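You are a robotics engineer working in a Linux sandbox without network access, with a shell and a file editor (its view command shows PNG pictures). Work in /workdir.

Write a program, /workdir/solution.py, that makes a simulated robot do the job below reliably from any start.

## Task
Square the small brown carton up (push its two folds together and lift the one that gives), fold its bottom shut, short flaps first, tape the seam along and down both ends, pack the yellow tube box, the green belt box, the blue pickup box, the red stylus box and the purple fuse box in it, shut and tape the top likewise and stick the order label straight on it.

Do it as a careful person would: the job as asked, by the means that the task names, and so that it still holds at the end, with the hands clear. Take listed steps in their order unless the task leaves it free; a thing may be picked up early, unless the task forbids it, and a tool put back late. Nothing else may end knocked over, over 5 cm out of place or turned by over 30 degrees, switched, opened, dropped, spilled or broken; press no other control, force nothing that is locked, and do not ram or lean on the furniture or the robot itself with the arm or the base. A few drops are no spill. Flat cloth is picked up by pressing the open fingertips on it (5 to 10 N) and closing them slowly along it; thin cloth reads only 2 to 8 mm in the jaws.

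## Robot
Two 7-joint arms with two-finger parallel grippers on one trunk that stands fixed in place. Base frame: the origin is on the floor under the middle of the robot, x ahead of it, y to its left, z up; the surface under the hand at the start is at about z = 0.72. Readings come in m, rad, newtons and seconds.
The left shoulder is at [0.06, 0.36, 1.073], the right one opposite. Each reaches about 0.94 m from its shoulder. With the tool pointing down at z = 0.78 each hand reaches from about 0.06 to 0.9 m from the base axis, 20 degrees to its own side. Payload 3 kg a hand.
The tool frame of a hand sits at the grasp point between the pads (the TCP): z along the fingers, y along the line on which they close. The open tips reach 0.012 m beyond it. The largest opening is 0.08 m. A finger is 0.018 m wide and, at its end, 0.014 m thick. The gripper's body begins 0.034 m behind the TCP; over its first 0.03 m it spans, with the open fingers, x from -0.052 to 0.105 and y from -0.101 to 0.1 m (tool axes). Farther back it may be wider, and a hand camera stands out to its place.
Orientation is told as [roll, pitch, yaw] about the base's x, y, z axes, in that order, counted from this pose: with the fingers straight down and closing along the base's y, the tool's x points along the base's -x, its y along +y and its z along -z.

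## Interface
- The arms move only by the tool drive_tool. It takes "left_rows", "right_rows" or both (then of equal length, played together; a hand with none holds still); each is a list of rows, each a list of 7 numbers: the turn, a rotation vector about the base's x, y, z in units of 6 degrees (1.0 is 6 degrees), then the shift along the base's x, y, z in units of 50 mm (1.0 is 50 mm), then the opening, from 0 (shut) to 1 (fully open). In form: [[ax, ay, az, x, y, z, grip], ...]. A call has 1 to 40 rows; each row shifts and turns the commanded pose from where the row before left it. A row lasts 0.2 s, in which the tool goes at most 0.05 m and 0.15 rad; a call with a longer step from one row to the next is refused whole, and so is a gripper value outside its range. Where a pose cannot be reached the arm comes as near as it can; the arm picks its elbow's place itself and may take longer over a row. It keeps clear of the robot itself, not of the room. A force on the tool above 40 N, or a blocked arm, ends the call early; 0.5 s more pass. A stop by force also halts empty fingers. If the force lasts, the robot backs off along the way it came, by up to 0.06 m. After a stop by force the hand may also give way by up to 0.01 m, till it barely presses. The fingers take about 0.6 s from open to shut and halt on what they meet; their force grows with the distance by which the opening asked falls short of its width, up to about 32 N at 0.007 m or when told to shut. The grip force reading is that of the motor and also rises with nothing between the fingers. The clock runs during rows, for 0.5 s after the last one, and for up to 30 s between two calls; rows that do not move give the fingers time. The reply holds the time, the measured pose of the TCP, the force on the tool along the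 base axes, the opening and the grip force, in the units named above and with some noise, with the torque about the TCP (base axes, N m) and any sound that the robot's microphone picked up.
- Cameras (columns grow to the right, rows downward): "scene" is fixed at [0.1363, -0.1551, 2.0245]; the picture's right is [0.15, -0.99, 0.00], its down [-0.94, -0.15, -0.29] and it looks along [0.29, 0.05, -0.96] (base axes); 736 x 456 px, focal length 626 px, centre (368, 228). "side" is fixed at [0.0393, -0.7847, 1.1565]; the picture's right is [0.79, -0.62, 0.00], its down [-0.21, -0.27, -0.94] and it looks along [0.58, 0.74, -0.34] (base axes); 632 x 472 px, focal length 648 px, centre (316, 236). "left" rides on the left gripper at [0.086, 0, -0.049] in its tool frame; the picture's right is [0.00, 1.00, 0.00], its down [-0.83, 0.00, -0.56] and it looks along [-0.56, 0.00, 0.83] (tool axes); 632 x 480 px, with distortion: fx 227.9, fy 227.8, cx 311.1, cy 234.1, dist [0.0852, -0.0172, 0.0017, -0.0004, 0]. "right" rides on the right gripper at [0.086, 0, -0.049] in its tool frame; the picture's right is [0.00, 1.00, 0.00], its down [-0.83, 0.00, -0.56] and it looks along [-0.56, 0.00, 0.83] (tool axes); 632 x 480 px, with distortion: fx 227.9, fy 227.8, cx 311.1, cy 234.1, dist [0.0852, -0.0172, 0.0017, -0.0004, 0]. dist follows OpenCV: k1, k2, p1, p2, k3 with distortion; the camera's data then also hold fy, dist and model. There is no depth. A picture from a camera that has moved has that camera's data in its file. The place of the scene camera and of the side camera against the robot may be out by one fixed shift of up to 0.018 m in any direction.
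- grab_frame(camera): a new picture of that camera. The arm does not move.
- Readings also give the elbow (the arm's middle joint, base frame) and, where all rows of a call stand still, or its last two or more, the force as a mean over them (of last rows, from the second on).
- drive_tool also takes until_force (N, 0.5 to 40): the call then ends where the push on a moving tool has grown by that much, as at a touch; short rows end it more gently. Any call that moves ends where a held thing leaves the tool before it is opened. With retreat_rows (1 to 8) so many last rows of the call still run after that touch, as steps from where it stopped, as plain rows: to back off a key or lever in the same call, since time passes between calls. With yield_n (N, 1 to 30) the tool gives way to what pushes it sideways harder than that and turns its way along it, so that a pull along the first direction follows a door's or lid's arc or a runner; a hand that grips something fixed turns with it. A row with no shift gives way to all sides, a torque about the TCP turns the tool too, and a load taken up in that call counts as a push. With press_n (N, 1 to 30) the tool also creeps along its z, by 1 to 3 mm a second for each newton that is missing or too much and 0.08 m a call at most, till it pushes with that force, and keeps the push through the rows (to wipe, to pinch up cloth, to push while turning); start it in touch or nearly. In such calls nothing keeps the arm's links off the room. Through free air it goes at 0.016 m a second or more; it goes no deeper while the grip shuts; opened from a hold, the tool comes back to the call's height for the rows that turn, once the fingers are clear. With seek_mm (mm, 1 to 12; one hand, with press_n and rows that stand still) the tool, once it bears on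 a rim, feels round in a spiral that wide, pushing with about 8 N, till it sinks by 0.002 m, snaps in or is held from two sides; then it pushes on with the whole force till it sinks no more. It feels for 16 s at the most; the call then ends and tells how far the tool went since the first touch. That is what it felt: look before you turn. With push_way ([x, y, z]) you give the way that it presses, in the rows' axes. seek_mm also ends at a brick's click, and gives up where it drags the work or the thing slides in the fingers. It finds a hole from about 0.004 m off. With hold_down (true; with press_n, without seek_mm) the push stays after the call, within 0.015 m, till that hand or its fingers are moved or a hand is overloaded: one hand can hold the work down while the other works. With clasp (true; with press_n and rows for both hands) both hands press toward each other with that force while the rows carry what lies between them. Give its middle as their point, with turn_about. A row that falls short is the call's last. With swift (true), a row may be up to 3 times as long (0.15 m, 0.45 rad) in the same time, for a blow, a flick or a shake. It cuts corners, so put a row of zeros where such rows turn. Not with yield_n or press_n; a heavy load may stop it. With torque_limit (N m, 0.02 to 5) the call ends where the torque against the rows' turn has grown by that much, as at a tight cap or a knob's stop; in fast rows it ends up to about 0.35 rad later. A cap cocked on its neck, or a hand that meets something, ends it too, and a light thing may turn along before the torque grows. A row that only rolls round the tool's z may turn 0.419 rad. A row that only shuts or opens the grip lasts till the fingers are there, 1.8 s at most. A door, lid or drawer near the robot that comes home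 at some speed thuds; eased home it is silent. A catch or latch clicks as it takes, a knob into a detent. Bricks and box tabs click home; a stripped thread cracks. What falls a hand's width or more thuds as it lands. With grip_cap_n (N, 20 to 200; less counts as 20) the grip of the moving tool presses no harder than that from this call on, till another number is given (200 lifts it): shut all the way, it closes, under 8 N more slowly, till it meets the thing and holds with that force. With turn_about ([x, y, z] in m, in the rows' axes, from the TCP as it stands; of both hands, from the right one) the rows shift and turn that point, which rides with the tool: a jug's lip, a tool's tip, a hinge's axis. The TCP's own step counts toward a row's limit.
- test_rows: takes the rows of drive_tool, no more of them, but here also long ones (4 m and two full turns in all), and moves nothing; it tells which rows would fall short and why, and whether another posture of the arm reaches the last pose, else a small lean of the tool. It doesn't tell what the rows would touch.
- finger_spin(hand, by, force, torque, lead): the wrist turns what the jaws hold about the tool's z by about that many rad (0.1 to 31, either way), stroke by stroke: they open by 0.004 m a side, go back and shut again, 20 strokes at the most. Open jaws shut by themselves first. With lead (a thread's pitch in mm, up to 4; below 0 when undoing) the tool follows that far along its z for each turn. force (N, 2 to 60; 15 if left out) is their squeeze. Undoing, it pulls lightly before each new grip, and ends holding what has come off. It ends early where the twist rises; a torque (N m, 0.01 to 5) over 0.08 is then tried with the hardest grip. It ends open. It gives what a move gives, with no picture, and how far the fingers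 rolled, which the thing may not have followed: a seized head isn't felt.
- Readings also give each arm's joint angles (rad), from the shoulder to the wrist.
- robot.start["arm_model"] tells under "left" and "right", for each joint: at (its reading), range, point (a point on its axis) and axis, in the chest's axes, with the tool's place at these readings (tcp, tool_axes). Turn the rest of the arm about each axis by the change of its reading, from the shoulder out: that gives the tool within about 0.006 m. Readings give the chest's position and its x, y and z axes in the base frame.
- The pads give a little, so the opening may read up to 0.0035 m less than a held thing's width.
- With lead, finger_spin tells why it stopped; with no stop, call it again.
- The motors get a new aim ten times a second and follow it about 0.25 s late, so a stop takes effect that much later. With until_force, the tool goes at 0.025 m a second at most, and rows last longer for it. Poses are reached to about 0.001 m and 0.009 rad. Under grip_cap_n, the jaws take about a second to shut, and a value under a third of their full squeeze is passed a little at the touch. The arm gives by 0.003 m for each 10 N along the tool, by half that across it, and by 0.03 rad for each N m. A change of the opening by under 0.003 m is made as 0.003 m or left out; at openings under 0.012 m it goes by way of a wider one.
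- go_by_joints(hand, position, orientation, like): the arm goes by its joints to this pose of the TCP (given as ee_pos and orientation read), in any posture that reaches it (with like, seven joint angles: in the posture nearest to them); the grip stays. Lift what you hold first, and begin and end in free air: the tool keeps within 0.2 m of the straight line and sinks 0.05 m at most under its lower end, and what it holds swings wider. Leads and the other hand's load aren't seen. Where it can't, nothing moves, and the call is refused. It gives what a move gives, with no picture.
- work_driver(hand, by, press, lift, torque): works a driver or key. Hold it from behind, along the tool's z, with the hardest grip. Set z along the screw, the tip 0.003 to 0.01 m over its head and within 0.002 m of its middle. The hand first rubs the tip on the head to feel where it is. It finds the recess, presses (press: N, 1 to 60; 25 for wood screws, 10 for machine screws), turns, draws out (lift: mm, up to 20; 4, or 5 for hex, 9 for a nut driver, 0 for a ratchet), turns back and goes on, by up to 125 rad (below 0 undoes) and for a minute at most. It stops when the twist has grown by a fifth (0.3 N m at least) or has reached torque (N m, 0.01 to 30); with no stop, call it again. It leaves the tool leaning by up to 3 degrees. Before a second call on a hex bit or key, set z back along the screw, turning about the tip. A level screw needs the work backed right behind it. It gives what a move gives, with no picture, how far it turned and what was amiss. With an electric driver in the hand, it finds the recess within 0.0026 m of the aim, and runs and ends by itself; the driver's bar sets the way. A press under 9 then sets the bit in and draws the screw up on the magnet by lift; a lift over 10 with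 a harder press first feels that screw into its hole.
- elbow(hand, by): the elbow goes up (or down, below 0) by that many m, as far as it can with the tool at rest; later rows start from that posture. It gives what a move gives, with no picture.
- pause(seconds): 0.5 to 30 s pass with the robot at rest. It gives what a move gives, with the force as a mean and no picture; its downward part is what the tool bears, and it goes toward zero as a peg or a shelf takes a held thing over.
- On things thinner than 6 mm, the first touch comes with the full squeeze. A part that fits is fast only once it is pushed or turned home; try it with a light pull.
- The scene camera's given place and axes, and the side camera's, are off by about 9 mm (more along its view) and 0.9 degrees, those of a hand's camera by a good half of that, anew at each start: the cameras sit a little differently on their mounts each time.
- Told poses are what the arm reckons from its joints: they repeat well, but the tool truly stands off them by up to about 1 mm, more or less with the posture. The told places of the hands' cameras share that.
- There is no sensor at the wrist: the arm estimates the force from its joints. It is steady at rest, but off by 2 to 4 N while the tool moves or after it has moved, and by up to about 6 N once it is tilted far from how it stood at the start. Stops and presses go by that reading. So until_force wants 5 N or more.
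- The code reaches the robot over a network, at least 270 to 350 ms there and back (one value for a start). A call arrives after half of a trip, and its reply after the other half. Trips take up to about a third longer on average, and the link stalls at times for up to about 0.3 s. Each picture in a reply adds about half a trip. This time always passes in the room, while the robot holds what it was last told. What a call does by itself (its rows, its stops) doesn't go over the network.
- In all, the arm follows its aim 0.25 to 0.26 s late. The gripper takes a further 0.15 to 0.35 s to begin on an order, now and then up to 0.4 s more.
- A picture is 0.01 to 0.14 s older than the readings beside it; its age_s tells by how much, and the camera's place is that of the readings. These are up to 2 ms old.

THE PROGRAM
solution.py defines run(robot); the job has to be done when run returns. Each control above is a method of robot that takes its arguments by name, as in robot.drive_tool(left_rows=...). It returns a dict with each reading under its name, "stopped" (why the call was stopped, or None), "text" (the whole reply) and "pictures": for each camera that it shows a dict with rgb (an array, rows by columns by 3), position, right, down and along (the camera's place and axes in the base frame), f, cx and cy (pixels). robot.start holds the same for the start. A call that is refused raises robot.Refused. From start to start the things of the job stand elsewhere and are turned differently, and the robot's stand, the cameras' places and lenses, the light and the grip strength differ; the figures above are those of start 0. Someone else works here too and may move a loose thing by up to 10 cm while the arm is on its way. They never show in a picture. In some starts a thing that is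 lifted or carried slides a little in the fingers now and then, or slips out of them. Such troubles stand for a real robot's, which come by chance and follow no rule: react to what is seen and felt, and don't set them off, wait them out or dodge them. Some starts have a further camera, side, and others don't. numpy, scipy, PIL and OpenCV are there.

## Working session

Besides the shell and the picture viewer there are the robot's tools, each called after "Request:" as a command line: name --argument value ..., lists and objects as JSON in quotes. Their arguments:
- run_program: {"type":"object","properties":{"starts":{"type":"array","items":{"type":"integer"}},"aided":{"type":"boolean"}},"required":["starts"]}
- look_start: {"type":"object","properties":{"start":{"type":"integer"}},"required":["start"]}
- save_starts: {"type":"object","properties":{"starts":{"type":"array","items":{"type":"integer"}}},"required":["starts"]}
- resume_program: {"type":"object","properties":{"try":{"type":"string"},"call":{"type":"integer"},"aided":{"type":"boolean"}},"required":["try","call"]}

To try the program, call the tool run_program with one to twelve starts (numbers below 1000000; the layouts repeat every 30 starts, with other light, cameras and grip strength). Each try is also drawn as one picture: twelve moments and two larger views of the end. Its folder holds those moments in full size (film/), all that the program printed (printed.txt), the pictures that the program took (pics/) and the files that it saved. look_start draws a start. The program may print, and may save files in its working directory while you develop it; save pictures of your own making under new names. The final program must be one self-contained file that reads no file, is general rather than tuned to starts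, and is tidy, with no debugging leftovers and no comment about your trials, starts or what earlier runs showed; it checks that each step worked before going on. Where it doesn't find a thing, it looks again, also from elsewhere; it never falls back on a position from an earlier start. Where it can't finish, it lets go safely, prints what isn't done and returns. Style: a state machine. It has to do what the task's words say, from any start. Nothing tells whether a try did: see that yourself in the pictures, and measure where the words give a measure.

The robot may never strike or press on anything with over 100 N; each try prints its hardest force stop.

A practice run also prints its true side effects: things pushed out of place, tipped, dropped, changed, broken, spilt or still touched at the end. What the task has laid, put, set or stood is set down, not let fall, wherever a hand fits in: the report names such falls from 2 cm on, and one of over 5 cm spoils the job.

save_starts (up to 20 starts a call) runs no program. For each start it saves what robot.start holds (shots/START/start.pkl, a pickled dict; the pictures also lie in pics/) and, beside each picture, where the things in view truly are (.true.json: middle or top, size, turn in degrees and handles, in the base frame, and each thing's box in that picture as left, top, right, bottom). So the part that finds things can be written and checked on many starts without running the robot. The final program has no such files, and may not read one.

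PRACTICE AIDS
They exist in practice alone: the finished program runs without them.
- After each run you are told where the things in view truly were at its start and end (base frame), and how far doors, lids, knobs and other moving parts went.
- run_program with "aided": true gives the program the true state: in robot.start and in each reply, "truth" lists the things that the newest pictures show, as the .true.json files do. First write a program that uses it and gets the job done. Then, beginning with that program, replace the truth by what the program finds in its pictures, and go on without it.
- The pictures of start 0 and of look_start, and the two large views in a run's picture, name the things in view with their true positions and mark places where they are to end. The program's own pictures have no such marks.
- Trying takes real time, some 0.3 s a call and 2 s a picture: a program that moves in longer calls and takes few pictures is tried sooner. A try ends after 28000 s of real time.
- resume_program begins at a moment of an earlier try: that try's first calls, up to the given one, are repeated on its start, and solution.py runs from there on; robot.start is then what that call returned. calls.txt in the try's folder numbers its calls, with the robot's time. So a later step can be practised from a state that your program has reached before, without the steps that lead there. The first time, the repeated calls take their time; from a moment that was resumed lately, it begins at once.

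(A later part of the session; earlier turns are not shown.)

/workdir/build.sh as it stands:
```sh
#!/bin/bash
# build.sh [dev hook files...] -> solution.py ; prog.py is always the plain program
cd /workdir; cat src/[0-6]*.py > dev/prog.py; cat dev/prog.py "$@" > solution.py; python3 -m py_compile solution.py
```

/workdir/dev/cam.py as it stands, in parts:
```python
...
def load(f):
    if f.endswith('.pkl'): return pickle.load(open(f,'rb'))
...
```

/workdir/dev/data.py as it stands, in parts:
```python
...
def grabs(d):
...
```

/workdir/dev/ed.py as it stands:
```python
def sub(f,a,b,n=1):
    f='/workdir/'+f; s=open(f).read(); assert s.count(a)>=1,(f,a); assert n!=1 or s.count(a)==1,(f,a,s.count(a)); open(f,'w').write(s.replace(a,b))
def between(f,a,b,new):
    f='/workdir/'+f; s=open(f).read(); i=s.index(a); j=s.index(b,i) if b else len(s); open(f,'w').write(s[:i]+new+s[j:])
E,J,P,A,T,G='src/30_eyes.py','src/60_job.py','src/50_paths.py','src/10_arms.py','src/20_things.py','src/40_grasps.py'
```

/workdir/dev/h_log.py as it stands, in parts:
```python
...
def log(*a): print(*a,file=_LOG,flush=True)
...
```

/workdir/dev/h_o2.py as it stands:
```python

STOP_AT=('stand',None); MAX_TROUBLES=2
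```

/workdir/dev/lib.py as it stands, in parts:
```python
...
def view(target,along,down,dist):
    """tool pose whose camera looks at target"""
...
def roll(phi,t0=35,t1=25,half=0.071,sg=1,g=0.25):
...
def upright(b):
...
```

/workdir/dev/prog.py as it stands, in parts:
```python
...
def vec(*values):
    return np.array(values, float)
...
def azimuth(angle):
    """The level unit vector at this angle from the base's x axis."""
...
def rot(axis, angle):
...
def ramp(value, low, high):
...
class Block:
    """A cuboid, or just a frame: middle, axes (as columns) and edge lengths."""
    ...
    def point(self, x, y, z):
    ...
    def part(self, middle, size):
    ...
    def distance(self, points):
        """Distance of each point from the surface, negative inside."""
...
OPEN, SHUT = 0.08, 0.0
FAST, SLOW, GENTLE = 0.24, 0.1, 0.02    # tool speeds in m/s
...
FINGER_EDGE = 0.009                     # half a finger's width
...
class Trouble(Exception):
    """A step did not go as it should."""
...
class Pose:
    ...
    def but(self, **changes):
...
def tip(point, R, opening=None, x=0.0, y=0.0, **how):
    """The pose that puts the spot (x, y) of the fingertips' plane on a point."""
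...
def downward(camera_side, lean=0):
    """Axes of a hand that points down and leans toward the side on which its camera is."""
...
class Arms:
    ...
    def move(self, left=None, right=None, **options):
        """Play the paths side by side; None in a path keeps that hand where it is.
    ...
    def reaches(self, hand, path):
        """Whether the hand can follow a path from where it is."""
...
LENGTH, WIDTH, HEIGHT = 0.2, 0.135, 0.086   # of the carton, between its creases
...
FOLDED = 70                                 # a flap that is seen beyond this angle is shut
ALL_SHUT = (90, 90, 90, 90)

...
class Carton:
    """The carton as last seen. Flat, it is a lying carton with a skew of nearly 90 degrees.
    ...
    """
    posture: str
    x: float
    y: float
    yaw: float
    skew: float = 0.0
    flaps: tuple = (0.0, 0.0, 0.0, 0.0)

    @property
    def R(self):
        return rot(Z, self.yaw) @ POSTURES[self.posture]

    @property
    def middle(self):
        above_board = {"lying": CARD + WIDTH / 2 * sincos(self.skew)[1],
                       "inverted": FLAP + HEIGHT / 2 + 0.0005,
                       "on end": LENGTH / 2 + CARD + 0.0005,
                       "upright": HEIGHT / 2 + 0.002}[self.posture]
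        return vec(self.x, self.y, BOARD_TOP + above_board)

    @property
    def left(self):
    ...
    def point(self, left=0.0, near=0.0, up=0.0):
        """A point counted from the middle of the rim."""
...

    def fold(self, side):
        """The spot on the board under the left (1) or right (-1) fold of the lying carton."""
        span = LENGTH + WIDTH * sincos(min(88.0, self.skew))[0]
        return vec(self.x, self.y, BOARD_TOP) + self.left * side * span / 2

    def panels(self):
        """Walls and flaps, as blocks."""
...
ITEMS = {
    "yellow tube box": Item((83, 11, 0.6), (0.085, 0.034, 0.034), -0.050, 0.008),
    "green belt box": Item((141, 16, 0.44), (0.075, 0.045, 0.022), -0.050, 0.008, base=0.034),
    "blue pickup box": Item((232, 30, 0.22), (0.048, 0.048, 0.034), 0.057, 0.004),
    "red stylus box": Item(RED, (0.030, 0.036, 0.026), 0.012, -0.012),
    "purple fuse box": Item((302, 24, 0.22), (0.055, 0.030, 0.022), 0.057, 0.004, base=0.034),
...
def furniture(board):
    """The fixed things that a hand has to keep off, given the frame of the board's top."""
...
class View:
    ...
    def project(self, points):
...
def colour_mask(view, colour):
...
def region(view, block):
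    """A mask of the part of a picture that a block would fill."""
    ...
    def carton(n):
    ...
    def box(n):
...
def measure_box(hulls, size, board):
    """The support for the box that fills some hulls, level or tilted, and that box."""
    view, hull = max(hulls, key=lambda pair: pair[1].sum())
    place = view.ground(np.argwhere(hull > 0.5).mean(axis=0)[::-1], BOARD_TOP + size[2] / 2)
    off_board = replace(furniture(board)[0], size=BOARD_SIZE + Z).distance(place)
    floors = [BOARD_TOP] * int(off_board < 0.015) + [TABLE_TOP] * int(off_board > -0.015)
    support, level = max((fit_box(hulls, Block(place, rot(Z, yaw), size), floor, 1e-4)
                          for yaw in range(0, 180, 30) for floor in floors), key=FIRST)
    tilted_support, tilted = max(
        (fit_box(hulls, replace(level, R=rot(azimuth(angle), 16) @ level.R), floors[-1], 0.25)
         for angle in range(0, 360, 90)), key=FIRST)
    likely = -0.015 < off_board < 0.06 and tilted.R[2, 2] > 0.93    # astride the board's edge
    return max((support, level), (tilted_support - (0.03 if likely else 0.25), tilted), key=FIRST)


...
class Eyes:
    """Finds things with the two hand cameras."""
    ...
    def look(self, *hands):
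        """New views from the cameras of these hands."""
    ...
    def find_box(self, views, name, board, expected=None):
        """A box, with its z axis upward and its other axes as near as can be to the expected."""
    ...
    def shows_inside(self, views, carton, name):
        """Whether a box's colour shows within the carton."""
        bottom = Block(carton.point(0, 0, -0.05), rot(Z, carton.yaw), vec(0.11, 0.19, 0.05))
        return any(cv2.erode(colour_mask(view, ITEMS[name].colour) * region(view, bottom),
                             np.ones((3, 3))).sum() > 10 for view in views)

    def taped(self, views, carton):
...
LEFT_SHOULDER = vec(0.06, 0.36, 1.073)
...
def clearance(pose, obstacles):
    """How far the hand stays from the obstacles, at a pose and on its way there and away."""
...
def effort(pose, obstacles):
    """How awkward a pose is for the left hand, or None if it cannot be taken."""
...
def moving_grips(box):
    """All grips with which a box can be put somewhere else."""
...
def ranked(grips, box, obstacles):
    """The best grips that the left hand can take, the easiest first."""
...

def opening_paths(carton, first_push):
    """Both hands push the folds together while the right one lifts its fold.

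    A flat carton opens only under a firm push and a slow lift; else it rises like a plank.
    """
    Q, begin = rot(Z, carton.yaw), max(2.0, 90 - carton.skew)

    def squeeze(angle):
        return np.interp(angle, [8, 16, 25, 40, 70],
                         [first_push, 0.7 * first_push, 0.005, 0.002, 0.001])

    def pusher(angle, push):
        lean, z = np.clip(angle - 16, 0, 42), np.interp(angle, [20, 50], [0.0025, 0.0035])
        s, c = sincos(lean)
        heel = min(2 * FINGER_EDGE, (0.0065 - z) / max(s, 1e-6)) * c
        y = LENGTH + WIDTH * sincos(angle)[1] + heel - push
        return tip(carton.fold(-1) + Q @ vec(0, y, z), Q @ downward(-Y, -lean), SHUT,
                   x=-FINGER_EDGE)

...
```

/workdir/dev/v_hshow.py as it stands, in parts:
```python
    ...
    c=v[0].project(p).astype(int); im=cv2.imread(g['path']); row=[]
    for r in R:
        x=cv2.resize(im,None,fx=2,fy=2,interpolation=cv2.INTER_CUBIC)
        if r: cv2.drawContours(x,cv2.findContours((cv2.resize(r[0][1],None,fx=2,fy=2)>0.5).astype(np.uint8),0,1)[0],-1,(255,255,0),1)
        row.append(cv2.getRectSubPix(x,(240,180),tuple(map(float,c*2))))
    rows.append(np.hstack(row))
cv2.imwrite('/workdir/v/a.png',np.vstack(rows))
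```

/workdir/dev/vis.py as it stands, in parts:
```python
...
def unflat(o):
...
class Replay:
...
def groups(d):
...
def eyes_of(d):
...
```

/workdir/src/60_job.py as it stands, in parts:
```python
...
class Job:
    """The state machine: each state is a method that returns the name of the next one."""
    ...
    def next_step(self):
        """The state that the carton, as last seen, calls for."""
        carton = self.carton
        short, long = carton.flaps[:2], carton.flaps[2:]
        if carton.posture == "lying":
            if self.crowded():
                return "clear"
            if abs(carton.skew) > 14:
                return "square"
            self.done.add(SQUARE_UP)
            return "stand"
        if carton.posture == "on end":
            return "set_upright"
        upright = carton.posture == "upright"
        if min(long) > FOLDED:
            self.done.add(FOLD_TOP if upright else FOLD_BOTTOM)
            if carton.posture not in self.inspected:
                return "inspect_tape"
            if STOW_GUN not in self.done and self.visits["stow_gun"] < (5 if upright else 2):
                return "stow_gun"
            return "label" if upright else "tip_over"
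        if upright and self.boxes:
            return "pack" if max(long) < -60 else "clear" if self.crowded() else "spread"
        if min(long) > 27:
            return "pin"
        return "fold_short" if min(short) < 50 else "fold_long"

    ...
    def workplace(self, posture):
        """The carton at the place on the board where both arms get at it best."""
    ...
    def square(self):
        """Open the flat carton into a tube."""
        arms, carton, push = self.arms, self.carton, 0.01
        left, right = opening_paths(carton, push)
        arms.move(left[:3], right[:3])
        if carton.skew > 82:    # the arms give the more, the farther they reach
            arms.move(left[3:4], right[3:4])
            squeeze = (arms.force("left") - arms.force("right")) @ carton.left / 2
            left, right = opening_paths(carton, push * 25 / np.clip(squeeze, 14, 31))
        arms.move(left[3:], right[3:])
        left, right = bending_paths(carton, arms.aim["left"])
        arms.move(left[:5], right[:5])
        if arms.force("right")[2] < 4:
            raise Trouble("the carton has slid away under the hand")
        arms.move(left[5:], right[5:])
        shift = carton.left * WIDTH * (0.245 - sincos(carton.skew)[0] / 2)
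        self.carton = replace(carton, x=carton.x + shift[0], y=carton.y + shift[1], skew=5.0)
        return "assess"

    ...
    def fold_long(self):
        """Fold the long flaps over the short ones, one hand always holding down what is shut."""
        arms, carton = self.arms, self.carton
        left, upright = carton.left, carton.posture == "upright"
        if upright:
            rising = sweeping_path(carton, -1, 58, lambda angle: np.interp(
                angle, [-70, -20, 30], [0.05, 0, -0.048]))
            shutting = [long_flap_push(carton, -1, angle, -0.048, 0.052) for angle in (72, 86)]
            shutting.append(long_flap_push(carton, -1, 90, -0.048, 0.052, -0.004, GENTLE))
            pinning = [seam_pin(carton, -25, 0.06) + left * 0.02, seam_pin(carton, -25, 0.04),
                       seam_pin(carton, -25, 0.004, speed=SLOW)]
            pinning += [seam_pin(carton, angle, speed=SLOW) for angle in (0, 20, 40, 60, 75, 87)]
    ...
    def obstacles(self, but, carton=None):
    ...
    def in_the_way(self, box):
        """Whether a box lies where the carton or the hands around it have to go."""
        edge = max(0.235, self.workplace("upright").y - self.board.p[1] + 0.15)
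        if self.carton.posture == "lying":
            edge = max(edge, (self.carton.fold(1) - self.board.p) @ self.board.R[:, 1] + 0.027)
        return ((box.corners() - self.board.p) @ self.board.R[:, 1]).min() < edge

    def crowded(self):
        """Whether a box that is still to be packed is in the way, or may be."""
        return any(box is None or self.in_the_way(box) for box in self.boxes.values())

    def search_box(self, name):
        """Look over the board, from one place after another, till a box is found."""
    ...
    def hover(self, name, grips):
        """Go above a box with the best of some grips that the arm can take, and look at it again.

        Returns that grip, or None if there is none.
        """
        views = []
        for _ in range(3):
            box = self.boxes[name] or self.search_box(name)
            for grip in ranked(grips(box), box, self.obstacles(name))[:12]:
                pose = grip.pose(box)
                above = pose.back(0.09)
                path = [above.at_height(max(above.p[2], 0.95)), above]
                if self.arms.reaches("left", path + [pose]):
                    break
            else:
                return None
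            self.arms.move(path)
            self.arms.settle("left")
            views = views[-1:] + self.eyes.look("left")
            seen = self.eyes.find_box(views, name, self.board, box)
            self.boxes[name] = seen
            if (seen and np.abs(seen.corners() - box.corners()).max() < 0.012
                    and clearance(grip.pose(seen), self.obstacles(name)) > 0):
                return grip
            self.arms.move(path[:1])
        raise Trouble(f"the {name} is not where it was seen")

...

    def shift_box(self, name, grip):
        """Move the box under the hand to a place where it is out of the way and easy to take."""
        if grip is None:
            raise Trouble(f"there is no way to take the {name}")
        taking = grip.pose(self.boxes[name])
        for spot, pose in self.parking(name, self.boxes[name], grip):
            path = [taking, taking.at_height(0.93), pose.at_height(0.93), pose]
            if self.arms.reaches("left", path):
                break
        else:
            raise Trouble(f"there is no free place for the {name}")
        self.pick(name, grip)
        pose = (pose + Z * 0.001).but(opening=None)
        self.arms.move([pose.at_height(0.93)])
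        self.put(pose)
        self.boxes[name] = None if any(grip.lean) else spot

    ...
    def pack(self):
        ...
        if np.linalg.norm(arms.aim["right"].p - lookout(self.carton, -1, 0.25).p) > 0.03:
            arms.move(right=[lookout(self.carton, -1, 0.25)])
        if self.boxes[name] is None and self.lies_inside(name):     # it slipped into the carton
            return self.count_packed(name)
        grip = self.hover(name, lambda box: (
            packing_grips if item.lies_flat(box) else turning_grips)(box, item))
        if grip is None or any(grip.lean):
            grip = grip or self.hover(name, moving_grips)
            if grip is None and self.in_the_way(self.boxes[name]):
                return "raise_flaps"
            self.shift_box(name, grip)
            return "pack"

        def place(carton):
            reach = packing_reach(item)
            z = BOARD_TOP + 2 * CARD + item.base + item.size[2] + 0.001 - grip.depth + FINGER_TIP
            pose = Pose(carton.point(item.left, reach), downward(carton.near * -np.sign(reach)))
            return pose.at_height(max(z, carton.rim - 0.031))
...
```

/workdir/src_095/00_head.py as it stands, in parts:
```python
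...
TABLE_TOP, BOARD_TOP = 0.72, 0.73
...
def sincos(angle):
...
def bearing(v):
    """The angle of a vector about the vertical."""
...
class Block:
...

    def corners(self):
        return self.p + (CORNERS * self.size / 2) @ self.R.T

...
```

View /workdir/v/a.png

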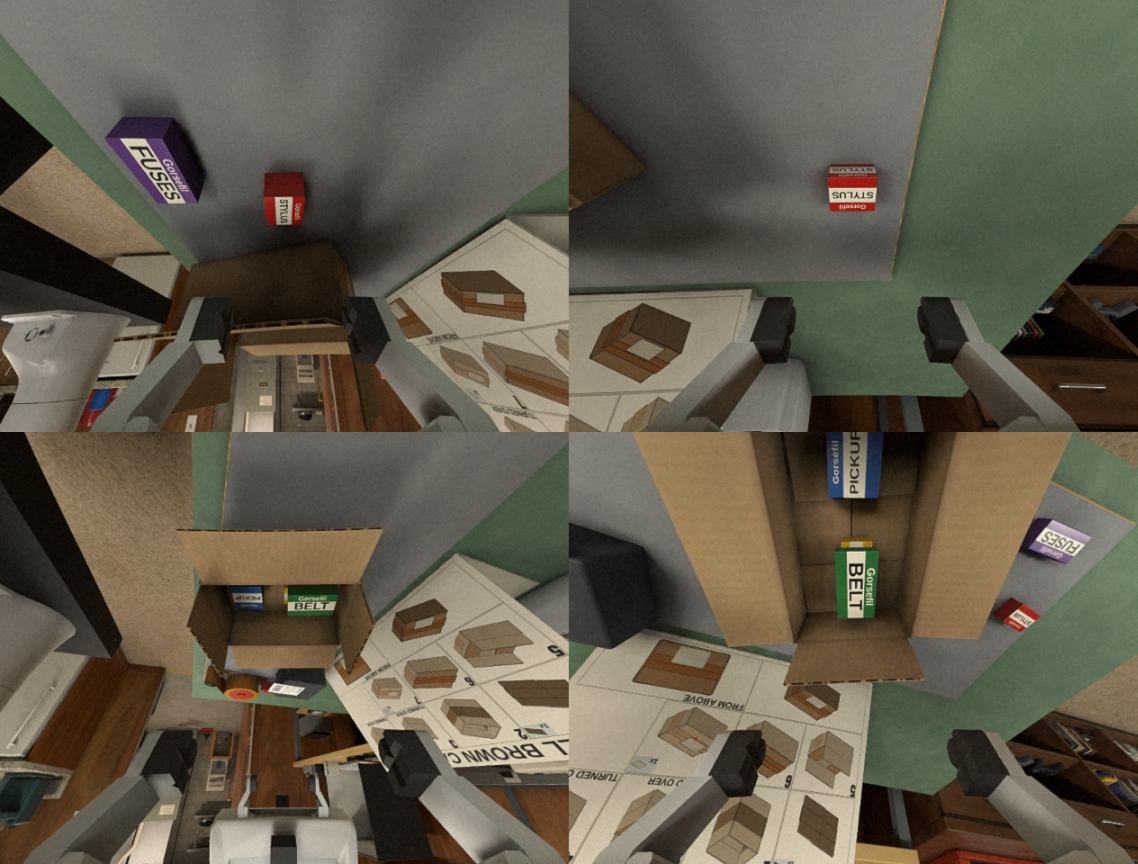

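```bash
cd /workdir; export OMP_NUM_THREADS=1; cat > /tmp/f4.py <<'EOF'
from dev.vis import *
from multiprocessing import Pool
def score(view,carton,name):
    bottom = Block(carton.point(0, 0, -0.05), rot(Z, carton.yaw), vec(0.11, 0.19, 0.05))
    m=colour_mask(view, ITEMS[name].colour) * region(view, bottom)
    d=np.linalg.norm(view.p-bottom.p); px=(view.lens[0,0]/d)**2*1e-4   # px per cm2
    s=m*ramp(view.light,2.3,2.9)
    return [cv2.erode(m,np.ones((3,3))).sum(), m.sum()/px, cv2.erode(m,np.ones((3,3))).sum()/px, cv2.blur(m,(9,9)).max(), cv2.blur(m,(5,5)).max()]
def one(d):
    out=[]
    try: e,board=eyes_of(d); G=groups(d)
    except Exception as x: return out
    for gs in G:
        g=gs[0]
        if len(gs)!=1 or g['cam']!='left' or g['state']!='pack' or not g['truth']: continue
        c=unflat(g['carton']); a=unflat(g['aim'])['left']
        if np.linalg.norm((a.p-c.point())[:2])>0.09: continue
        v=look(e,gs)[0]
        for n in ITEMS:
            t=g['truth'].get(n)
            if not t: continue
            q=(vec(*t['centre'])-c.point())@rot(Z,c.yaw); inside=abs(q[0])<0.07 and abs(q[1])<0.1 and q[2]<0
            todo=[k for k in ITEMS if k not in g['packed']]
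            if n not in todo: continue
            out.append((n[:3],bool(inside),n==todo[0],d[-13:],g['n'],*np.round(score(v,c,n),2)))
    return out
R=sum(Pool(8).map(one,sorted(glob.glob('/workdir/runs/0[789]*'))),[])
pickle.dump(R,open('/tmp/ins.pkl','wb'))
for n in ('yel','gre','blu','red','pur'):
    for ins in (True,False):
        A=np.array([r[5:] for r in R if r[0]==n and r[1]==ins])
        if len(A): print(n,ins,len(A),*[np.percentile(A[:,k],[0,5,50] if ins else [90,99,100]).round(2) for k in range(5)])
EOF
python3 /tmp/f4.py
```

```text
yel True 51 [ 893.69  935.4  1042.92] [15.75 16.02 16.65] [11.01 11.24 11.69] [1. 1. 1.] [1. 1. 1.]
yel False 7 [ 455.8  1071.13 1139.5 ] [ 6.97 16.27 17.3 ] [ 4.87 11.44 12.17] [0.41 0.94 1.  ] [0.44 0.94 1.  ]
gre True 51 [ 915.39  920.28 1077.83] [15.57 16.41 17.65] [10.89 11.38 12.19] [1. 1. 1.] [1. 1. 1.]
gre False 67 [   0.    413.96 1217.53] [ 0.    6.5  19.11] [ 0.    4.44 13.07] [0.   0.34 1.  ] [0.   0.34 1.  ]
blu True 51 [135.22 159.8  476.39] [2.92 3.28 7.61] [1.51 1.76 5.22] [0.99 1.   1.  ] [1. 1. 1.]
blu False 123 [  0.     0.   470.83] [0.   0.   7.16] [0.   0.   5.04] [0. 0. 1.] [0. 0. 1.]
red True 58 [1.000e-02 2.290e+00 1.245e+02] [0.32 0.67 4.2 ] [0.   0.03 1.45] [0.07 0.21 0.78] [0.21 0.34 1.  ]
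red False 184 [ 2.21  8.01 11.34] [1.17 2.99 3.38] [0.02 0.09 0.12] [0.29 0.49 0.58] [0.54 0.75 0.85]
pur True 53 [ 77.11 139.33 366.39] [2.29 3.72 6.81] [0.82 1.59 4.05] [0.57 0.81 0.93] [1. 1. 1.]
pur False 250 [ 0.24 12.58 29.79] [0.69 1.1  1.38] [0.   0.15 0.36] [0.17 0.41 0.51] [0.35 0.76 0.88]
```

```bash
cd /workdir; export OMP_NUM_THREADS=1; cat > /tmp/f5.py <<'EOF'
from dev.vis import *
R=pickle.load(open('/tmp/ins.pkl','rb'))
sel=sorted([r for r in R if r[0]=='red' and r[1]],key=lambda r:r[5])[:6]+sorted([r for r in R if r[0]=='red' and not r[1]],key=lambda r:-r[5])[:3]+sorted([r for r in R if r[0]=='pur' and not r[1]],key=lambda r:-r[5])[:3]
ims=[]
for r in sel:
    d=glob.glob('/workdir/runs/*'+r[3].split('/')[-1])[0]; e,board=eyes_of(d); gs=[g for g in groups(d) if g[0]['n']==r[4]][0]; v=look(e,gs)[0]; c=unflat(gs[0]['carton'])
    name=[n for n in ITEMS if n.startswith(r[0])][0]
    m=colour_mask(v,ITEMS[name].colour); im=cv2.imread(gs[0]['path']); u=v.project(c.point(0,0,-0.06)[None])[0].astype(int)
    x0,y0=np.clip(u[0]-80,0,472),np.clip(u[1]-80,0,320)
    a=np.clip(im[y0:y0+160,x0:x0+160]*1.8,0,255).astype(np.uint8); b=cv2.cvtColor((m[y0:y0+160,x0:x0+160]*255).astype(np.uint8),cv2.COLOR_GRAY2BGR)
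    ims.append(np.vstack([a,b])); print(r[:6], e.casts['left'].round(2))
cv2.imwrite('v/a.png',cv2.resize(np.vstack([np.hstack(ims[:6]),np.hstack(ims[6:])]),None,fx=1.4,fy=1.4))
EOF
python3 /tmp/f5.py | sed 's/np.float[0-9]*//g'
```

```text
('red', True, True, '088_start2005', 210, (0.01)) [-0.02  0.05]
('red', True, True, 's/076_start63', 155, (0.75)) [0.02 0.04]
('red', True, True, 's/082_start85', 158, (1.3)) [-0.03  0.  ]
('red', True, True, 's/082_start19', 164, (2.46)) [0.04 0.09]
('red', True, True, '094_start2030', 163, (2.58)) [0.04 0.04]
('red', True, True, '093_start2025', 161, (2.95)) [0.01 0.04]
('red', False, False, 's/082_start80', 160, (11.34)) [0.03 0.09]
('red', False, False, '088_start2002', 153, (9.57)) [0.03 0.11]
('red', False, False, 's/076_start61', 150, (7.69)) [0.05 0.12]
('pur', False, False, 's/082_start78', 197, (29.79)) [0.03 0.06]
('pur', False, False, '094_start2012', 166, (18.3)) [-0.03 -0.03]
('pur', False, False, '093_start2028', 183, (14.1)) [0.04 0.11]
```

View /workdir/v/a.png

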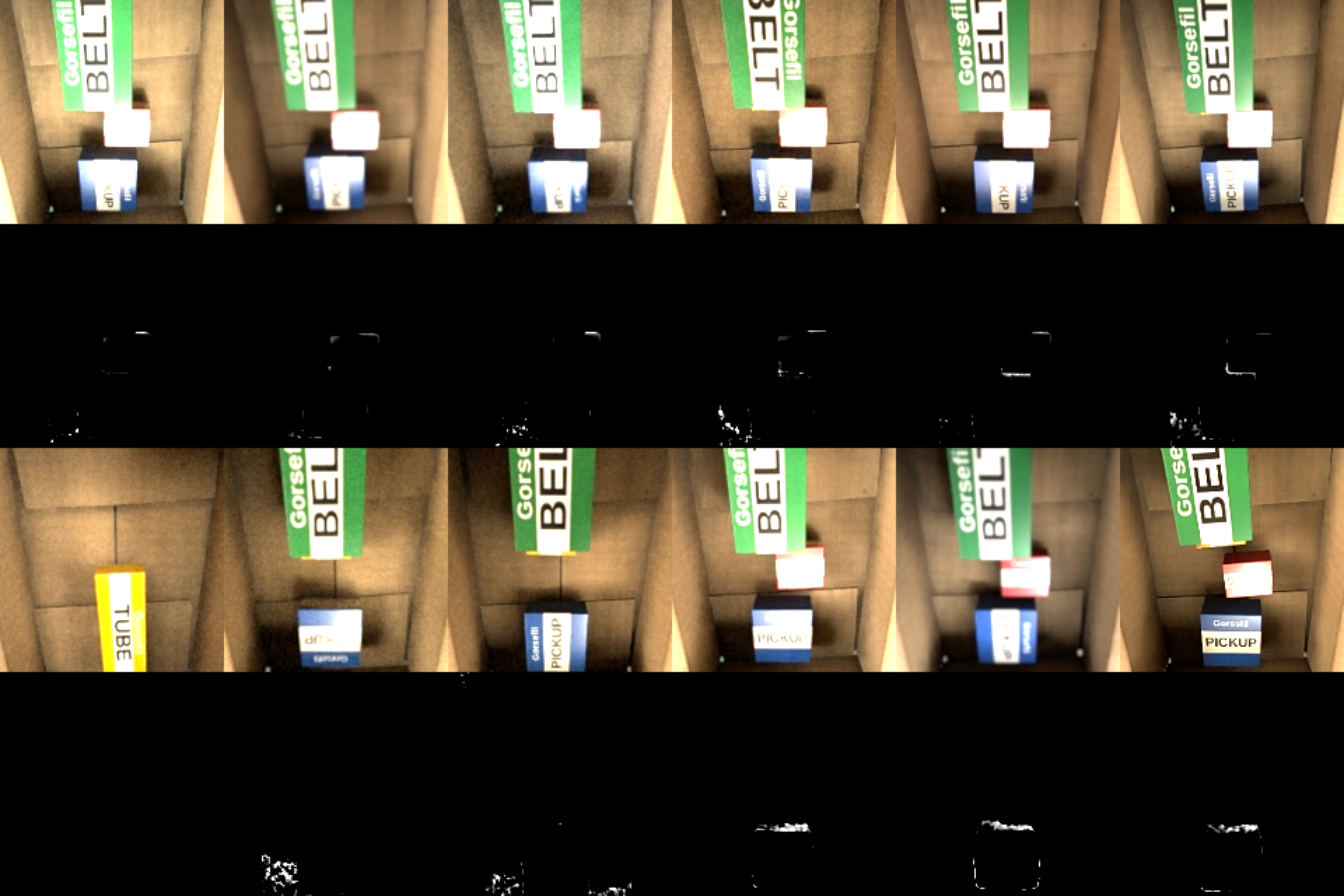

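```bash
cd /workdir; export OMP_NUM_THREADS=1; python3 - <<'EOF'
s=open('/tmp/f4.py').read()
a=s.index("    d=np.linalg.norm(view.p"); b=s.index("def one(d)")
s=s[:a]+"""    top=view.light+np.maximum(np.maximum(view.warm,0),-view.yellow)
    ref=np.median(top[region(view,bottom)>0])
    er=lambda k: cv2.erode(k,np.ones((3,3))).sum()
    return [er(m), er(m*(top>3.4)), er(m*(top>3.7)), er(m*(top>ref-0.3)), er(m*(top>ref))]
"""+s[b:]
s=s.replace("            if n not in todo: continue\n","            if n not in todo or (t['seen']<g['n']-3 and n==todo[0]): continue\n")
s+="""
for r in R:
    if r[0]=='red' and r[1] and r[5]<30: print(r[3],r[4],np.round(r[5:]),end='; ')
e=Eyes(Replay()); e.arms.g={'left':dict(path='/workdir/runs/095_start3000/pics/192_left.png',aim=S0)}
"""
s=s.replace("R=sum(","S0=pickle.load(open('/workdir/runs/094_start2030/grabs.pkl','rb'))[0]['aim']\nR=sum(")
s+="""
for cast in ((0,0),(0.03,0.1),(0.05,0.14)):
    e.casts['left']=vec(*cast); v=e.look('left')[0]; c=Carton('upright',0.497,-0.12,105)
    print(np.round(score(v,c,'red stylus box')),v.p.round(3))
"""
open('/tmp/f4b.py','w').write(s)
EOF
python3 /tmp/f4b.py | sed 's/np.float[0-9]*//g'
```

```text
yel True 51 [ 893.69  935.4  1042.92] [ 893.69  935.4  1042.92] [ 893.69  935.4  1042.92] [ 888.71  934.1  1041.6 ] [ 872.95  929.63 1024.04]
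yel False 6 [0. 0. 0.] [0. 0. 0.] [0. 0. 0.] [0. 0. 0.] [0. 0. 0.]
gre True 51 [ 915.39  920.28 1077.83] [ 915.39  920.28 1077.63] [ 915.27  920.28 1077.08] [ 904.92  919.03 1072.78] [724.52 812.8  923.47]
gre False 66 [0. 0. 0.] [0. 0. 0.] [0. 0. 0.] [0. 0. 0.] [0. 0. 0.]
blu True 51 [135.22 159.8  476.39] [135.22 159.75 473.44] [135.22 158.51 453.08] [ 43.84 130.32 444.54] [  3.16  22.77 420.53]
blu False 120 [0. 0. 0.] [0. 0. 0.] [0. 0. 0.] [0. 0. 0.] [0. 0. 0.]
red True 58 [1.0000e-02 2.2900e+00 1.2451e+02] [0.0000e+00 1.0000e-02 1.2196e+02] [0.0000e+00 1.0000e-02 1.1971e+02] [0.0000e+00 1.0000e-02 1.1596e+02] [0.0000e+00 1.0000e-02 1.1062e+02]
red False 184 [ 2.21  8.01 11.34] [0. 0. 0.] [0. 0. 0.] [0. 0. 0.] [0. 0. 0.]
pur True 53 [ 77.11 139.33 366.39] [ 77.11 139.33 360.97] [ 77.11 133.7  352.88] [ 21.31  58.61 336.32] [  1.25  14.73 309.92]
pur False 250 [ 0.24 12.58 29.79] [ 0.    0.78 10.74] [0. 0. 0.] [0. 0. 0.] [0. 0. 0.]
s/076_start63 155 [1. 1. 1. 1. 1.]; s/082_start19 164 [2. 1. 1. 1. 1.]; s/082_start74 167 [23. 20. 20. 20. 19.]; s/082_start85 158 [1. 1. 1. 1. 1.]; 088_start2000 162 [6. 0. 0. 0. 0.]; 088_start2005 210 [0. 0. 0. 0. 0.]; 090_start2010 156 [14. 13. 10.  7.  6.]; 092_start2013 265 [15. 15. 15. 14. 10.]; 093_start2025 161 [3. 0. 0. 0. 0.]; 094_start2030 163 [3. 0. 0. 0. 0.]; [6. 0. 0. 0. 0.] [ 0.466 -0.132  1.026]
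[15.  0.  0.  0.  0.] [ 0.466 -0.132  1.026]
[18.  0.  0.  0.  0.] [ 0.466 -0.132  1.026]
```

```bash
cd /workdir; export OMP_NUM_THREADS=1; cat > /tmp/e4.py <<'EOF'
exec(open('dev/ed.py').read())
sub(E,'''        """Whether a box's colour shows within the carton."""
        bottom = Block(carton.point(0, 0, -0.05), rot(Z, carton.yaw), vec(0.11, 0.19, 0.05))
        return any(cv2.erode(colour_mask(view, ITEMS[name].colour) * region(view, bottom),
                             np.ones((3, 3))).sum() > 10 for view in views)
''','''        """Whether a box's colour shows in the carton, outside dark corners whose grain has any."""
        bottom = Block(carton.point(0, 0, -0.05), rot(Z, carton.yaw), vec(0.11, 0.19, 0.05))
        for view in views:
            lit = view.light + np.maximum(0, np.maximum(view.warm, -view.yellow)) > math.log(40)
            mask = colour_mask(view, ITEMS[name].colour) * region(view, bottom) * lit
            if cv2.erode(mask, np.ones((3, 3))).sum() > 10:
                return True
        return False
''')
sub(E,'''    likely = -0.015 < off_board < 0.06 and tilted.R[2, 2] > 0.93    # astride the board's edge
''','''    tilted = tilted.upright()
    likely = -0.015 < off_board < 0.06 and tilted.R[2, 2] > 0.9     # astride the board's edge
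''')
sub('src/00_head.py','''    def corners(self):''','''    def upright(self):
        """The same cuboid, with the axis that points up the most as its z."""
        order = np.roll((0, 1, 2), 2 - np.argmax(np.abs(self.R[2])))
        way = np.sign(self.R[2, order[2]])
        return Block(self.p, self.R[:, order] * vec(1, way, way), self.size[order])

    def corners(self):''')
between(J,'''        edge = max(0.235, self.workplace''','''    def crowded''','''        if self.carton.posture == "lying" and self.carton.skew > SQUARE:
            if min(clearance(pose, [box]) for pose in opening_paths(self.carton)[0]) < 0.001:
                return True
        edge = max(0.235, self.workplace("upright").y - self.board.p[1] + 0.15)
        return ((box.corners() - self.board.p) @ self.board.R[:, 1]).min() < edge

''')
sub(J,'''            if abs(carton.skew) > 14:''','''            if abs(carton.skew) > SQUARE:''')
sub(T,'''ALL_SHUT = (90''','''SQUARE = 14                                 # a carton with no more skew than this is square
ALL_SHUT = (90''')
sub(P,'def opening_paths(carton, first_push):','def opening_paths(carton, firmness=1.0):')
sub(P,'''        return np.interp(angle, [8, 16, 25, 40, 70],
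                         [first_push, 0.7 * first_push, 0.005, 0.002, 0.001])''','''        return np.interp(angle, [8, 16, 25, 40, 70],
                         [0.01 * firmness, 0.007 * firmness, 0.005, 0.002, 0.001])''')
sub(J,'''        arms, carton, push = self.arms, self.carton, 0.01
        left, right = opening_paths(carton, push)''','''        arms, carton = self.arms, self.carton
        left, right = opening_paths(carton)''')
sub(J,'opening_paths(carton, push * 25 / np.clip(squeeze, 14, 31))','opening_paths(carton, 25 / np.clip(squeeze, 14, 31))')
sub(T,'''    def fold(self, side):
        """The spot on the board under the left (1) or right (-1) fold of the lying carton."""
        span = LENGTH + WIDTH * sincos(min(88.0, self.skew))[0]
        return vec(self.x, self.y, BOARD_TOP) + self.left * side * span / 2
''','''    @property
    def right_fold(self):
        """The spot on the board under the right fold of the lying carton."""
        span = LENGTH + WIDTH * sincos(self.skew)[0]
        return vec(self.x, self.y, BOARD_TOP) - self.left * span / 2
''')
sub(P,'carton.fold(-1)','carton.right_fold',0)
EOF
python3 /tmp/e4.py; ./build.sh; cat > /tmp/f6.py <<'EOF'
from dev.vis import *
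for r in ('100_start3006','100_start2016','100_start1021','100_start2011','099_start3028'):
    d='/workdir/runs/'+r; e,board=eyes_of(d); G=groups(d); v=sum((look(e,g) for g in G[:3]),[])
    S=pickle.load(open(d+'/states.pkl','rb')); s=S[1]; boxes=unflat(s['boxes'])
    n='yellow tube box' if r!='099_start3028' else 'green belt box'; b=e.find_box(v,n,board)
    up=Carton('upright',0.61,board.p[1]+0.08,89,flaps=(0,0,-84,-84))
    ob=furniture(board)+up.panels()+[x for k,x in boxes.items() if x and k!=n]; g=ranked(moving_grips(b),b,ob)
    print(r,b.p.round(4),round(bearing(b.R[:,0]),1),b.R[:,2].round(2),b.size,len(g),g[:1],s['truth'][n]['centre'],s['truth'][n].get('tilt'))
EOF
python3 /tmp/f6.py | sed 's/np.float[0-9]*//g'; tools/l.sh 100_start1021 8 24 170
```

```text
100_start3006 [0.8512 0.0841 0.7431] 107.4 [0.36 0.16 0.92] [0.085 0.034 0.034] 29 [Grip(quarter_turns=0, depth=0.014, offset=(0.028500000000000004), pitch=-35, roll=-20, yaw=13, lean=(0.0, 0.0, 0.0))] [0.854, 0.085, 0.742] 23
100_start2016 [0.8521 0.0859 0.7417] 110.9 [0.34 0.13 0.93] [0.085 0.034 0.034] 30 [Grip(quarter_turns=0, depth=0.014, offset=(0.028500000000000004), pitch=-35, roll=-20, yaw=13, lean=(0.0, 0.0, 0.0))] [0.854, 0.085, 0.742] 23
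100_start1021 [0.8583 0.2858 0.742 ] 64.2 [ 0.3  -0.17  0.94] [0.085 0.034 0.034] 30 [Grip(quarter_turns=0, depth=0.014, offset=(0.028500000000000004), pitch=18, roll=-30, yaw=0, lean=(0.0, 0.0, 0.0))] [0.857, 0.286, 0.742] 23
100_start2011 [0.8577 0.2879 0.7417] 64.4 [ 0.3  -0.16  0.94] [0.085 0.034 0.034] 26 [Grip(quarter_turns=0, depth=0.014, offset=(0.028500000000000004), pitch=18, roll=-30, yaw=0, lean=(0.0, 0.0, 0.0))] [0.857, 0.286, 0.742] 23
099_start3028 [0.8662 0.1255 0.7359] -23.7 [ 0.07 -0.12  0.99] [0.075 0.045 0.022] 12 [Grip(quarter_turns=2, depth=0.009, offset=(0.0235), pitch=-18, roll=0, yaw=0, lean=(0.0, 0.0, 0.0))] [0.863, 0.125, 0.736] 7
 #8 t14 l[.5958,.2509,.9697]F[1,1,0]w.08 r[.5652,-.1902,.98]F[1,1,1]w.08 C[.635,.118,.732]y-90t0 | G0
 #9 t16 go_by r[.5652,-.1898,.9804]F[1,0,1]w.08 C[.635,.118,.732]y-90t0
[1] clear t=16 lying .635 .050 y-.3 s88 [0 0 0 0]
 #12 t26 r[.6334,-.25,.9797]F[0,1,0]w.08 C[.635,.118,.732]y-90t0 | G0
 #14 t32 l[.8398,.2936,.8325]F[-2,0,-2]w.052 C[.635,.118,.732]y-90t0 | G0
 #17 t36 l[.8571,.3051,.7778]F[0,1,-1]w.052 C[.635,.118,.732]y-90t0 | G0
 #18 t39 l[.8631,.3105,.7553]F[0,-2,-1]w.052 stopped in row 8 (left hand): the force on the tool changed by as much as was asked; the commanded pose now lies on the row's
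 TROUBLE the fingers met something at the yellow tube box
 #19 t42 l[.862,.3101,1.0599]F[-1,1,-2]w.062 C[.635,.118,.732]y-90t0 | G0
 #20 t44 r[.633,-.2504,1.0594]F[-2,2,-1]w.08 C[.635,.118,.732]y-90t0 | G0
[2] assess t=44 lying .635 .050 y-.3 s88 [0 0 0 0]
 #21 t48 l[.6357,.2004,.9797]F[0,0,0]w.08 r[.6343,-.0996,.9799]F[1,1,1]w.08 C[.635,.118,.732]y-90t0 | G0
 #22 t50 go_by l[.6359,.2003,.9801]F[2,-2,-1]w.08 C[.635,.118,.732]y-90t0
[3] clear t=50 lying .635 .050 y-.2 s87 [0 0 0 0]
```

```bash
cd /workdir; export OMP_NUM_THREADS=1; cat > /tmp/e5.py <<'EOF'
exec(open('dev/ed.py').read())
sub(J,'''        if grip is None:
            raise Trouble(f"there is no way to take the {name}")
        taking =''','''        if grip is None:
            return self.draw_box(name)
        taking =''')
sub(J,'''    def shift_box(self, name, grip):''','''    def draw_box(self, name):
        """Draw a box that the hand cannot take nearer, with the fingertips on its top."""
        arms, box = self.arms, self.boxes[name]
        way = azimuth(bearing(LEFT_SHOULDER - box.p))
        top = box.point(0, 0, box.size[2] / 2) - way * 0.005
        for lean, swing in itertools.product((25, 40, 55), (0, -25, 25)):
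            touch = tip(top, downward(rot(Z, swing) @ -way, -lean), SHUT, x=-FINGER_EDGE)
            path = [touch + Z * 0.12 + way * 0.04, touch + Z * 0.015]
            if (all(effort(pose, self.obstacles(name)) for pose in (touch, touch + way * 0.035))
                    and arms.reaches("left", path + [touch - Z * 0.006])):
                break
        else:
            raise Trouble(f"there is no way to take the {name}")
        arms.move(path)
        self.boxes[name] = None
        arms.move([(touch - Z * 0.006).but(speed=0.01)], until_force=6)
        drawn = arms.aim["left"].but(opening=SHUT, speed=GENTLE) + way * 0.035
        arms.move([drawn, (drawn + Z * 0.03).but(speed=SLOW), path[0] + way * 0.05])

    def shift_box(self, name, grip):''')
sub(J,'''            if grip is None and self.in_the_way(self.boxes[name]):
                return "raise_flaps"''','''            box = self.boxes[name]
            if grip is None and min(part.distance(box.p) for part in self.carton.panels()) < 0.08:
                return "raise_flaps"''')
EOF
python3 /tmp/e5.py; cat dev/resume.py; cat > dev/h_t1.py <<'EOF'

def _clear(self):
    n='yellow tube box'; self.arms.robot.state='clear'
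    for i in range(3):
        self.search_box(n); log('BOX',self.boxes[n].p.round(3)); g=self.hover(n,moving_grips); log('GRIP',g); self.shift_box(n,g)
        if g: break
    self.search_box(n); log('BOX',self.boxes[n].p.round(3))
    raise SystemExit
Job.clear=_clear
EOF
python3 dev/resume.py 100_start2016 3; ./build.sh dev/h_log.py dev/h_o2.py dev/h_t1.py dev/h_resume.py
```

```text
"""resume.py RUNDIR INDEX [state] -> dev/h_resume.py and the call number"""
import sys,pickle,base64,glob,re
d=glob.glob('/workdir/runs/'+sys.argv[1]+'*')[0]; S=pickle.load(open(d+'/states.pkl','rb'))[int(sys.argv[2])]
if len(sys.argv)>3: S['state']=sys.argv[3]
open('/workdir/dev/h_resume.py','w').write("\nRESUME=%r\n"%base64.b64encode(pickle.dumps(S)))
L=open(d+'/calls.txt').read().strip().split('\n')
last=int(re.findall(r'\d+',L[-1])[0]); total=max(int(x) for x in re.findall(r'#(\d+)',open(d+'/log.txt').read()))
print(d,S['state'],'n',S['n'],'t',S['t']); print(*[l[:100] for l in L if re.search(r'\b%s'%re.escape('%.1f'%S['t'])[:-1],l)],sep='\n')
/workdir/runs/100_start2016 clear n 23 t 61.3
21 61.3 s go_by_joints
22 61.6 s grab_frame
```

Request:
resume_program --try "100_start2016" --call 23 --aided true

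```text
start 2016: the program ran to its end; ended at 132 s after 21 calls; force stops 0; side effects: none; picture: runs/101_start2016/film.png
truly, at the start (base frame, m): small brown carton middle [0.635, -0.082, 0.732], turned -90.0 degrees; yellow tube box middle [0.854, 0.085, 0.742], turned 112.0 degrees; small brown carton inside top [0.598, -0.083, 0.801], turned -90.0 degrees; green belt box middle [0.705, 0.105, 0.741], turned -90.0 degrees; blue pickup box middle [0.819, 0.2, 0.745], turned 20.0 degrees; red stylus box middle [0.62, 0.07, 0.743], turned -90.0 degrees; purple fuse box middle [0.554, 0.093, 0.741], turned 40.0 degrees; order label middle [0.723, -0.408, 0.805], turned -90.0 degrees; small brown carton right bottom flap middle [0.561, -0.25, 0.734], turned to -0.0 degrees (shut 90.0, open 0.0); small brown carton back bottom flap middle [0.557, -0.217, 0.74], turned to 0.0 degrees (shut 90.0, open 0.0); small brown carton back wall middle [0.635, -0.217, 0.74], turned to 178.0 degrees (shut 90.0, open 0.0); label feeder middle [0.761, -0.408, 0.767], turned -90.0 degrees; small brown carton back top flap middle [0.713, -0.217, 0.74], turned to 0.0 degrees (shut 90.0, open 0.0); packing job board middle [0.66, -0.2, 0.725], turned -90.0 degrees; red tape gun middle [0.661, -0.535, 0.759], turned 180.0 degrees; small brown carton front bottom flap middle [0.557, -0.082, 0.732], turned to 0.0 degrees (shut 90.0, open 0.0)
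truly, at the end (base frame, m): small brown carton middle [0.635, -0.083, 0.732], turned -90.0 degrees; yellow tube box middle [0.85, 0.072, 0.737], turned 102.0 degrees; small brown carton inside top [0.598, -0.083, 0.801], turned -90.0 degrees; green belt box middle [0.705, 0.105, 0.741], turned -90.0 degrees; blue pickup box middle [0.819, 0.2, 0.745], turned 20.0 degrees; red stylus box middle [0.62, 0.07, 0.743], turned -90.0 degrees; purple fuse box middle [0.554, 0.093, 0.741], turned 40.0 degrees; order label middle [0.723, -0.408, 0.805], turned -90.0 degrees; small brown carton right wall middle [0.635, -0.25, 0.734], turned to 2.0 degrees (shut 90.0, open 0.0); small brown carton back wall middle [0.635, -0.217, 0.74], turned to 178.0 degrees (shut 90.0, open 0.0); small brown carton right top flap middle [0.709, -0.25, 0.734], turned to -0.0 degrees (shut 90.0, open 0.0); small brown carton right bottom flap middle [0.561, -0.25, 0.734], turned to -0.0 degrees (shut 90.0, open 0.0); small brown carton back top flap middle [0.713, -0.217, 0.74], turned to 0.0 degrees (shut 90.0, open 0.0); small brown carton back bottom flap middle [0.557, -0.217, 0.74], turned to 0.0 degrees (shut 90.0, open 0.0); label feeder middle [0.761, -0.408, 0.767], turned -90.0 degrees; packing job board middle [0.66, -0.2, 0.725], turned -90.0 degrees
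truly, parts that move: small brown carton right bottom flap turns from 90 (shut) to 0 (open) degrees: -0 at the start, -0 to -0 on the way, -0 at the end; small brown carton back bottom flap turns from 90 (shut) to 0 (open) degrees: 0 at the start, 0 to 0 on the way, 0 at the end; small brown carton back wall turns from 90 (shut) to 0 (open) degrees: 178 at the start, 178 to 178 on the way, 178 at the end; small brown carton back top flap turns from 90 (shut) to 0 (open) degrees: 0 at the start, 0 to 0 on the way, 0 at the end; small brown carton front bottom flap turns from 90 (shut) to 0 (open) degrees: 0 at the start, 0 to 0 on the way, 0 at the end; small brown carton left bottom flap turns from 90 (shut) to 0 (open) degrees: 0 at the start, 0 to 0 on the way, 0 at the end; small brown carton left wall turns from 90 (shut) to 0 (open) degrees: 2 at the start, 2 to 2 on the way, 2 at the end; small brown carton left top flap turns from 90 (shut) to 0 (open) degrees: 0 at the start, 0 to 0 on the way, 0 at the end
```

```bash
cd /workdir; tools/l.sh 101_ 0 400 150
```

```text
 #24 t65 l[.5993,.0818,1.0299]F[0,-1,1]w.0801 C[.635,-.082,.732]y-90t0 | G0
 #25 t67 go_by l[.5989,.0806,1.0298]F[0,0,0]w.0801 C[.635,-.082,.732]y-90t0
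BOX [.87 .067 .737]
GRIP None
 #28 t76 l[.874,.0674,.7858]F[2,-1,0]w.0 C[.635,-.082,.732]y-90t0 | G0
 #29 t79 l[.8733,.0674,.768]F[0,-2,4]w.0 stopped in row 11 (left hand): the force on the tool changed by as much as was asked; the commanded pose now 
 #30 t83 l[.7891,.0962,.8886]F[2,0,-1]w.0 C[.635,-.082,.732]y-90t0 | G0
 #31 t89 l[.5995,.0813,1.0282]F[1,0,0]w.0799 C[.635,-.082,.732]y-90t0 | G0
BOX [.864 .069 .737]
GRIP None
 #34 t97 l[.8671,.0671,.7846]F[2,-1,1]w.0 C[.635,-.082,.732]y-90t0 | G0
 #35 t100 l[.867,.0669,.768]F[2,1,1]w.0 stopped in row 11 (left hand): the force on the tool changed by as much as was asked; the commanded pose now l
 #36 t105 l[.7835,.0993,.89]F[2,1,0]w.0 C[.635,-.082,.732]y-90t0 | G0
 #37 t110 l[.5981,.0817,1.0296]F[0,2,1]w.0801 C[.635,-.082,.732]y-90t0 | G0
BOX [.858 .071 .737]
GRIP None
 #40 t119 l[.8607,.071,.7837]F[1,-1,-1]w.0 C[.635,-.082,.732]y-90t0 | G0
 #41 t122 l[.8613,.0704,.7681]F[3,0,-1]w.0 stopped in row 11 (left hand): the force on the tool changed by as much as was asked; the commanded pose no
 #42 t126 l[.7755,.1,.8885]F[1,-3,2]w.0 C[.635,-.083,.732]y-90t0 | G0
 #43 t132 l[.5986,.0804,1.0284]F[0,-1,0]w.0801 C[.635,-.083,.732]y-90t0 | G0
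BOX [.851 .073 .737]
END t=132 grip .1
```

```bash
cd /workdir; cat > /tmp/e6.py <<'EOF'
exec(open('dev/ed.py').read())
sub(J,'''        drawn = arms.aim["left"].but(opening=SHUT, speed=GENTLE) + way * 0.035
        arms.move([drawn, (drawn + Z * 0.03).but(speed=SLOW), path[0] + way * 0.05])
''','''        pressed = arms.aim["left"].but(opening=SHUT, speed=GENTLE) - Z * 0.002
        arms.move([pressed, pressed + way * 0.035, pressed + way * 0.035 + Z * 0.01,
                   path[0] + way * 0.05])
''')
EOF
python3 /tmp/e6.py; ./build.sh dev/h_log.py dev/h_o2.py dev/h_t1.py dev/h_resume.py
```

```text
(no output)
```

Request:
resume_program --try "100_start2016" --call 23 --aided true

```text
start 2016: the program ran to its end; ended at 178 s after 52 calls; force stops 0; side effects: none; picture: runs/102_start2016/film.png
truly, at the start (base frame, m): small brown carton middle [0.635, -0.082, 0.732], turned -90.0 degrees; yellow tube box middle [0.854, 0.085, 0.742], turned 112.0 degrees; small brown carton inside top [0.598, -0.083, 0.801], turned -90.0 degrees; green belt box middle [0.705, 0.105, 0.741], turned -90.0 degrees; blue pickup box middle [0.819, 0.2, 0.745], turned 20.0 degrees; red stylus box middle [0.62, 0.07, 0.743], turned -90.0 degrees; purple fuse box middle [0.554, 0.093, 0.741], turned 40.0 degrees; order label middle [0.723, -0.408, 0.805], turned -90.0 degrees; small brown carton right bottom flap middle [0.561, -0.25, 0.734], turned to -0.0 degrees (shut 90.0, open 0.0); small brown carton back bottom flap middle [0.557, -0.217, 0.74], turned to 0.0 degrees (shut 90.0, open 0.0); small brown carton back wall middle [0.635, -0.217, 0.74], turned to 178.0 degrees (shut 90.0, open 0.0); label feeder middle [0.761, -0.408, 0.767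], turned -90.0 degrees; small brown carton back top flap middle [0.713, -0.217, 0.74], turned to 0.0 degrees (shut 90.0, open 0.0); packing job board middle [0.66, -0.2, 0.725], turned -90.0 degrees; red tape gun middle [0.661, -0.535, 0.759], turned 180.0 degrees; small brown carton front bottom flap middle [0.557, -0.082, 0.732], turned to 0.0 degrees (shut 90.0, open 0.0)
truly, at the end (base frame, m): small brown carton middle [0.635, -0.083, 0.732], turned -90.0 degrees; yellow tube box middle [0.683, 0.256, 0.737], turned 89.0 degrees; small brown carton inside top [0.598, -0.083, 0.801], turned -90.0 degrees; green belt box middle [0.705, 0.105, 0.741], turned -90.0 degrees; blue pickup box middle [0.819, 0.2, 0.745], turned 20.0 degrees; red stylus box middle [0.62, 0.07, 0.743], turned -90.0 degrees; purple fuse box middle [0.554, 0.093, 0.741], turned 40.0 degrees; order label middle [0.723, -0.408, 0.805], turned -90.0 degrees; small brown carton right wall middle [0.635, -0.25, 0.734], turned to 2.0 degrees (shut 90.0, open 0.0); small brown carton back wall middle [0.635, -0.217, 0.74], turned to 178.0 degrees (shut 90.0, open 0.0); small brown carton right top flap middle [0.709, -0.25, 0.734], turned to -0.0 degrees (shut 90.0, open 0.0); small brown carton right bottom flap middle [0.561, -0.25, 0.734], turned to -0.0 degrees (shut 90.0, open 0.0); small brown carton back top flap middle [0.712, -0.217, 0.74], turned to 0.0 degrees (shut 90.0, open 0.0); small brown carton back bottom flap middle [0.557, -0.217, 0.74], turned to 0.0 degrees (shut 90.0, open 0.0); label feeder middle [0.761, -0.408, 0.767], turned -90.0 degrees; packing job board middle [0.66, -0.2, 0.725], turned -90.0 degrees
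truly, parts that move: small brown carton right bottom flap turns from 90 (shut) to 0 (open) degrees: -0 at the start, -0 to -0 on the way, -0 at the end; small brown carton back bottom flap turns from 90 (shut) to 0 (open) degrees: 0 at the start, 0 to 0 on the way, 0 at the end; small brown carton back wall turns from 90 (shut) to 0 (open) degrees: 178 at the start, 178 to 178 on the way, 178 at the end; small brown carton back top flap turns from 90 (shut) to 0 (open) degrees: 0 at the start, 0 to 0 on the way, 0 at the end; small brown carton front bottom flap turns from 90 (shut) to 0 (open) degrees: 0 at the start, 0 to 0 on the way, 0 at the end; small brown carton left wall turns from 90 (shut) to 0 (open) degrees: 2 at the start, 2 to 2 on the way, 2 at the end; small brown carton right wall turns from 90 (shut) to 0 (open) degrees: 2 at the start, 2 to 2 on the way, 2 at the end; small brown carton left bottom flap turns from 90 (shut) to 0 (open) degrees: 0 at the start, 0 to 0 on the way, 0 at the end
In 'clear': the fingers met something at the yellow tube box
```

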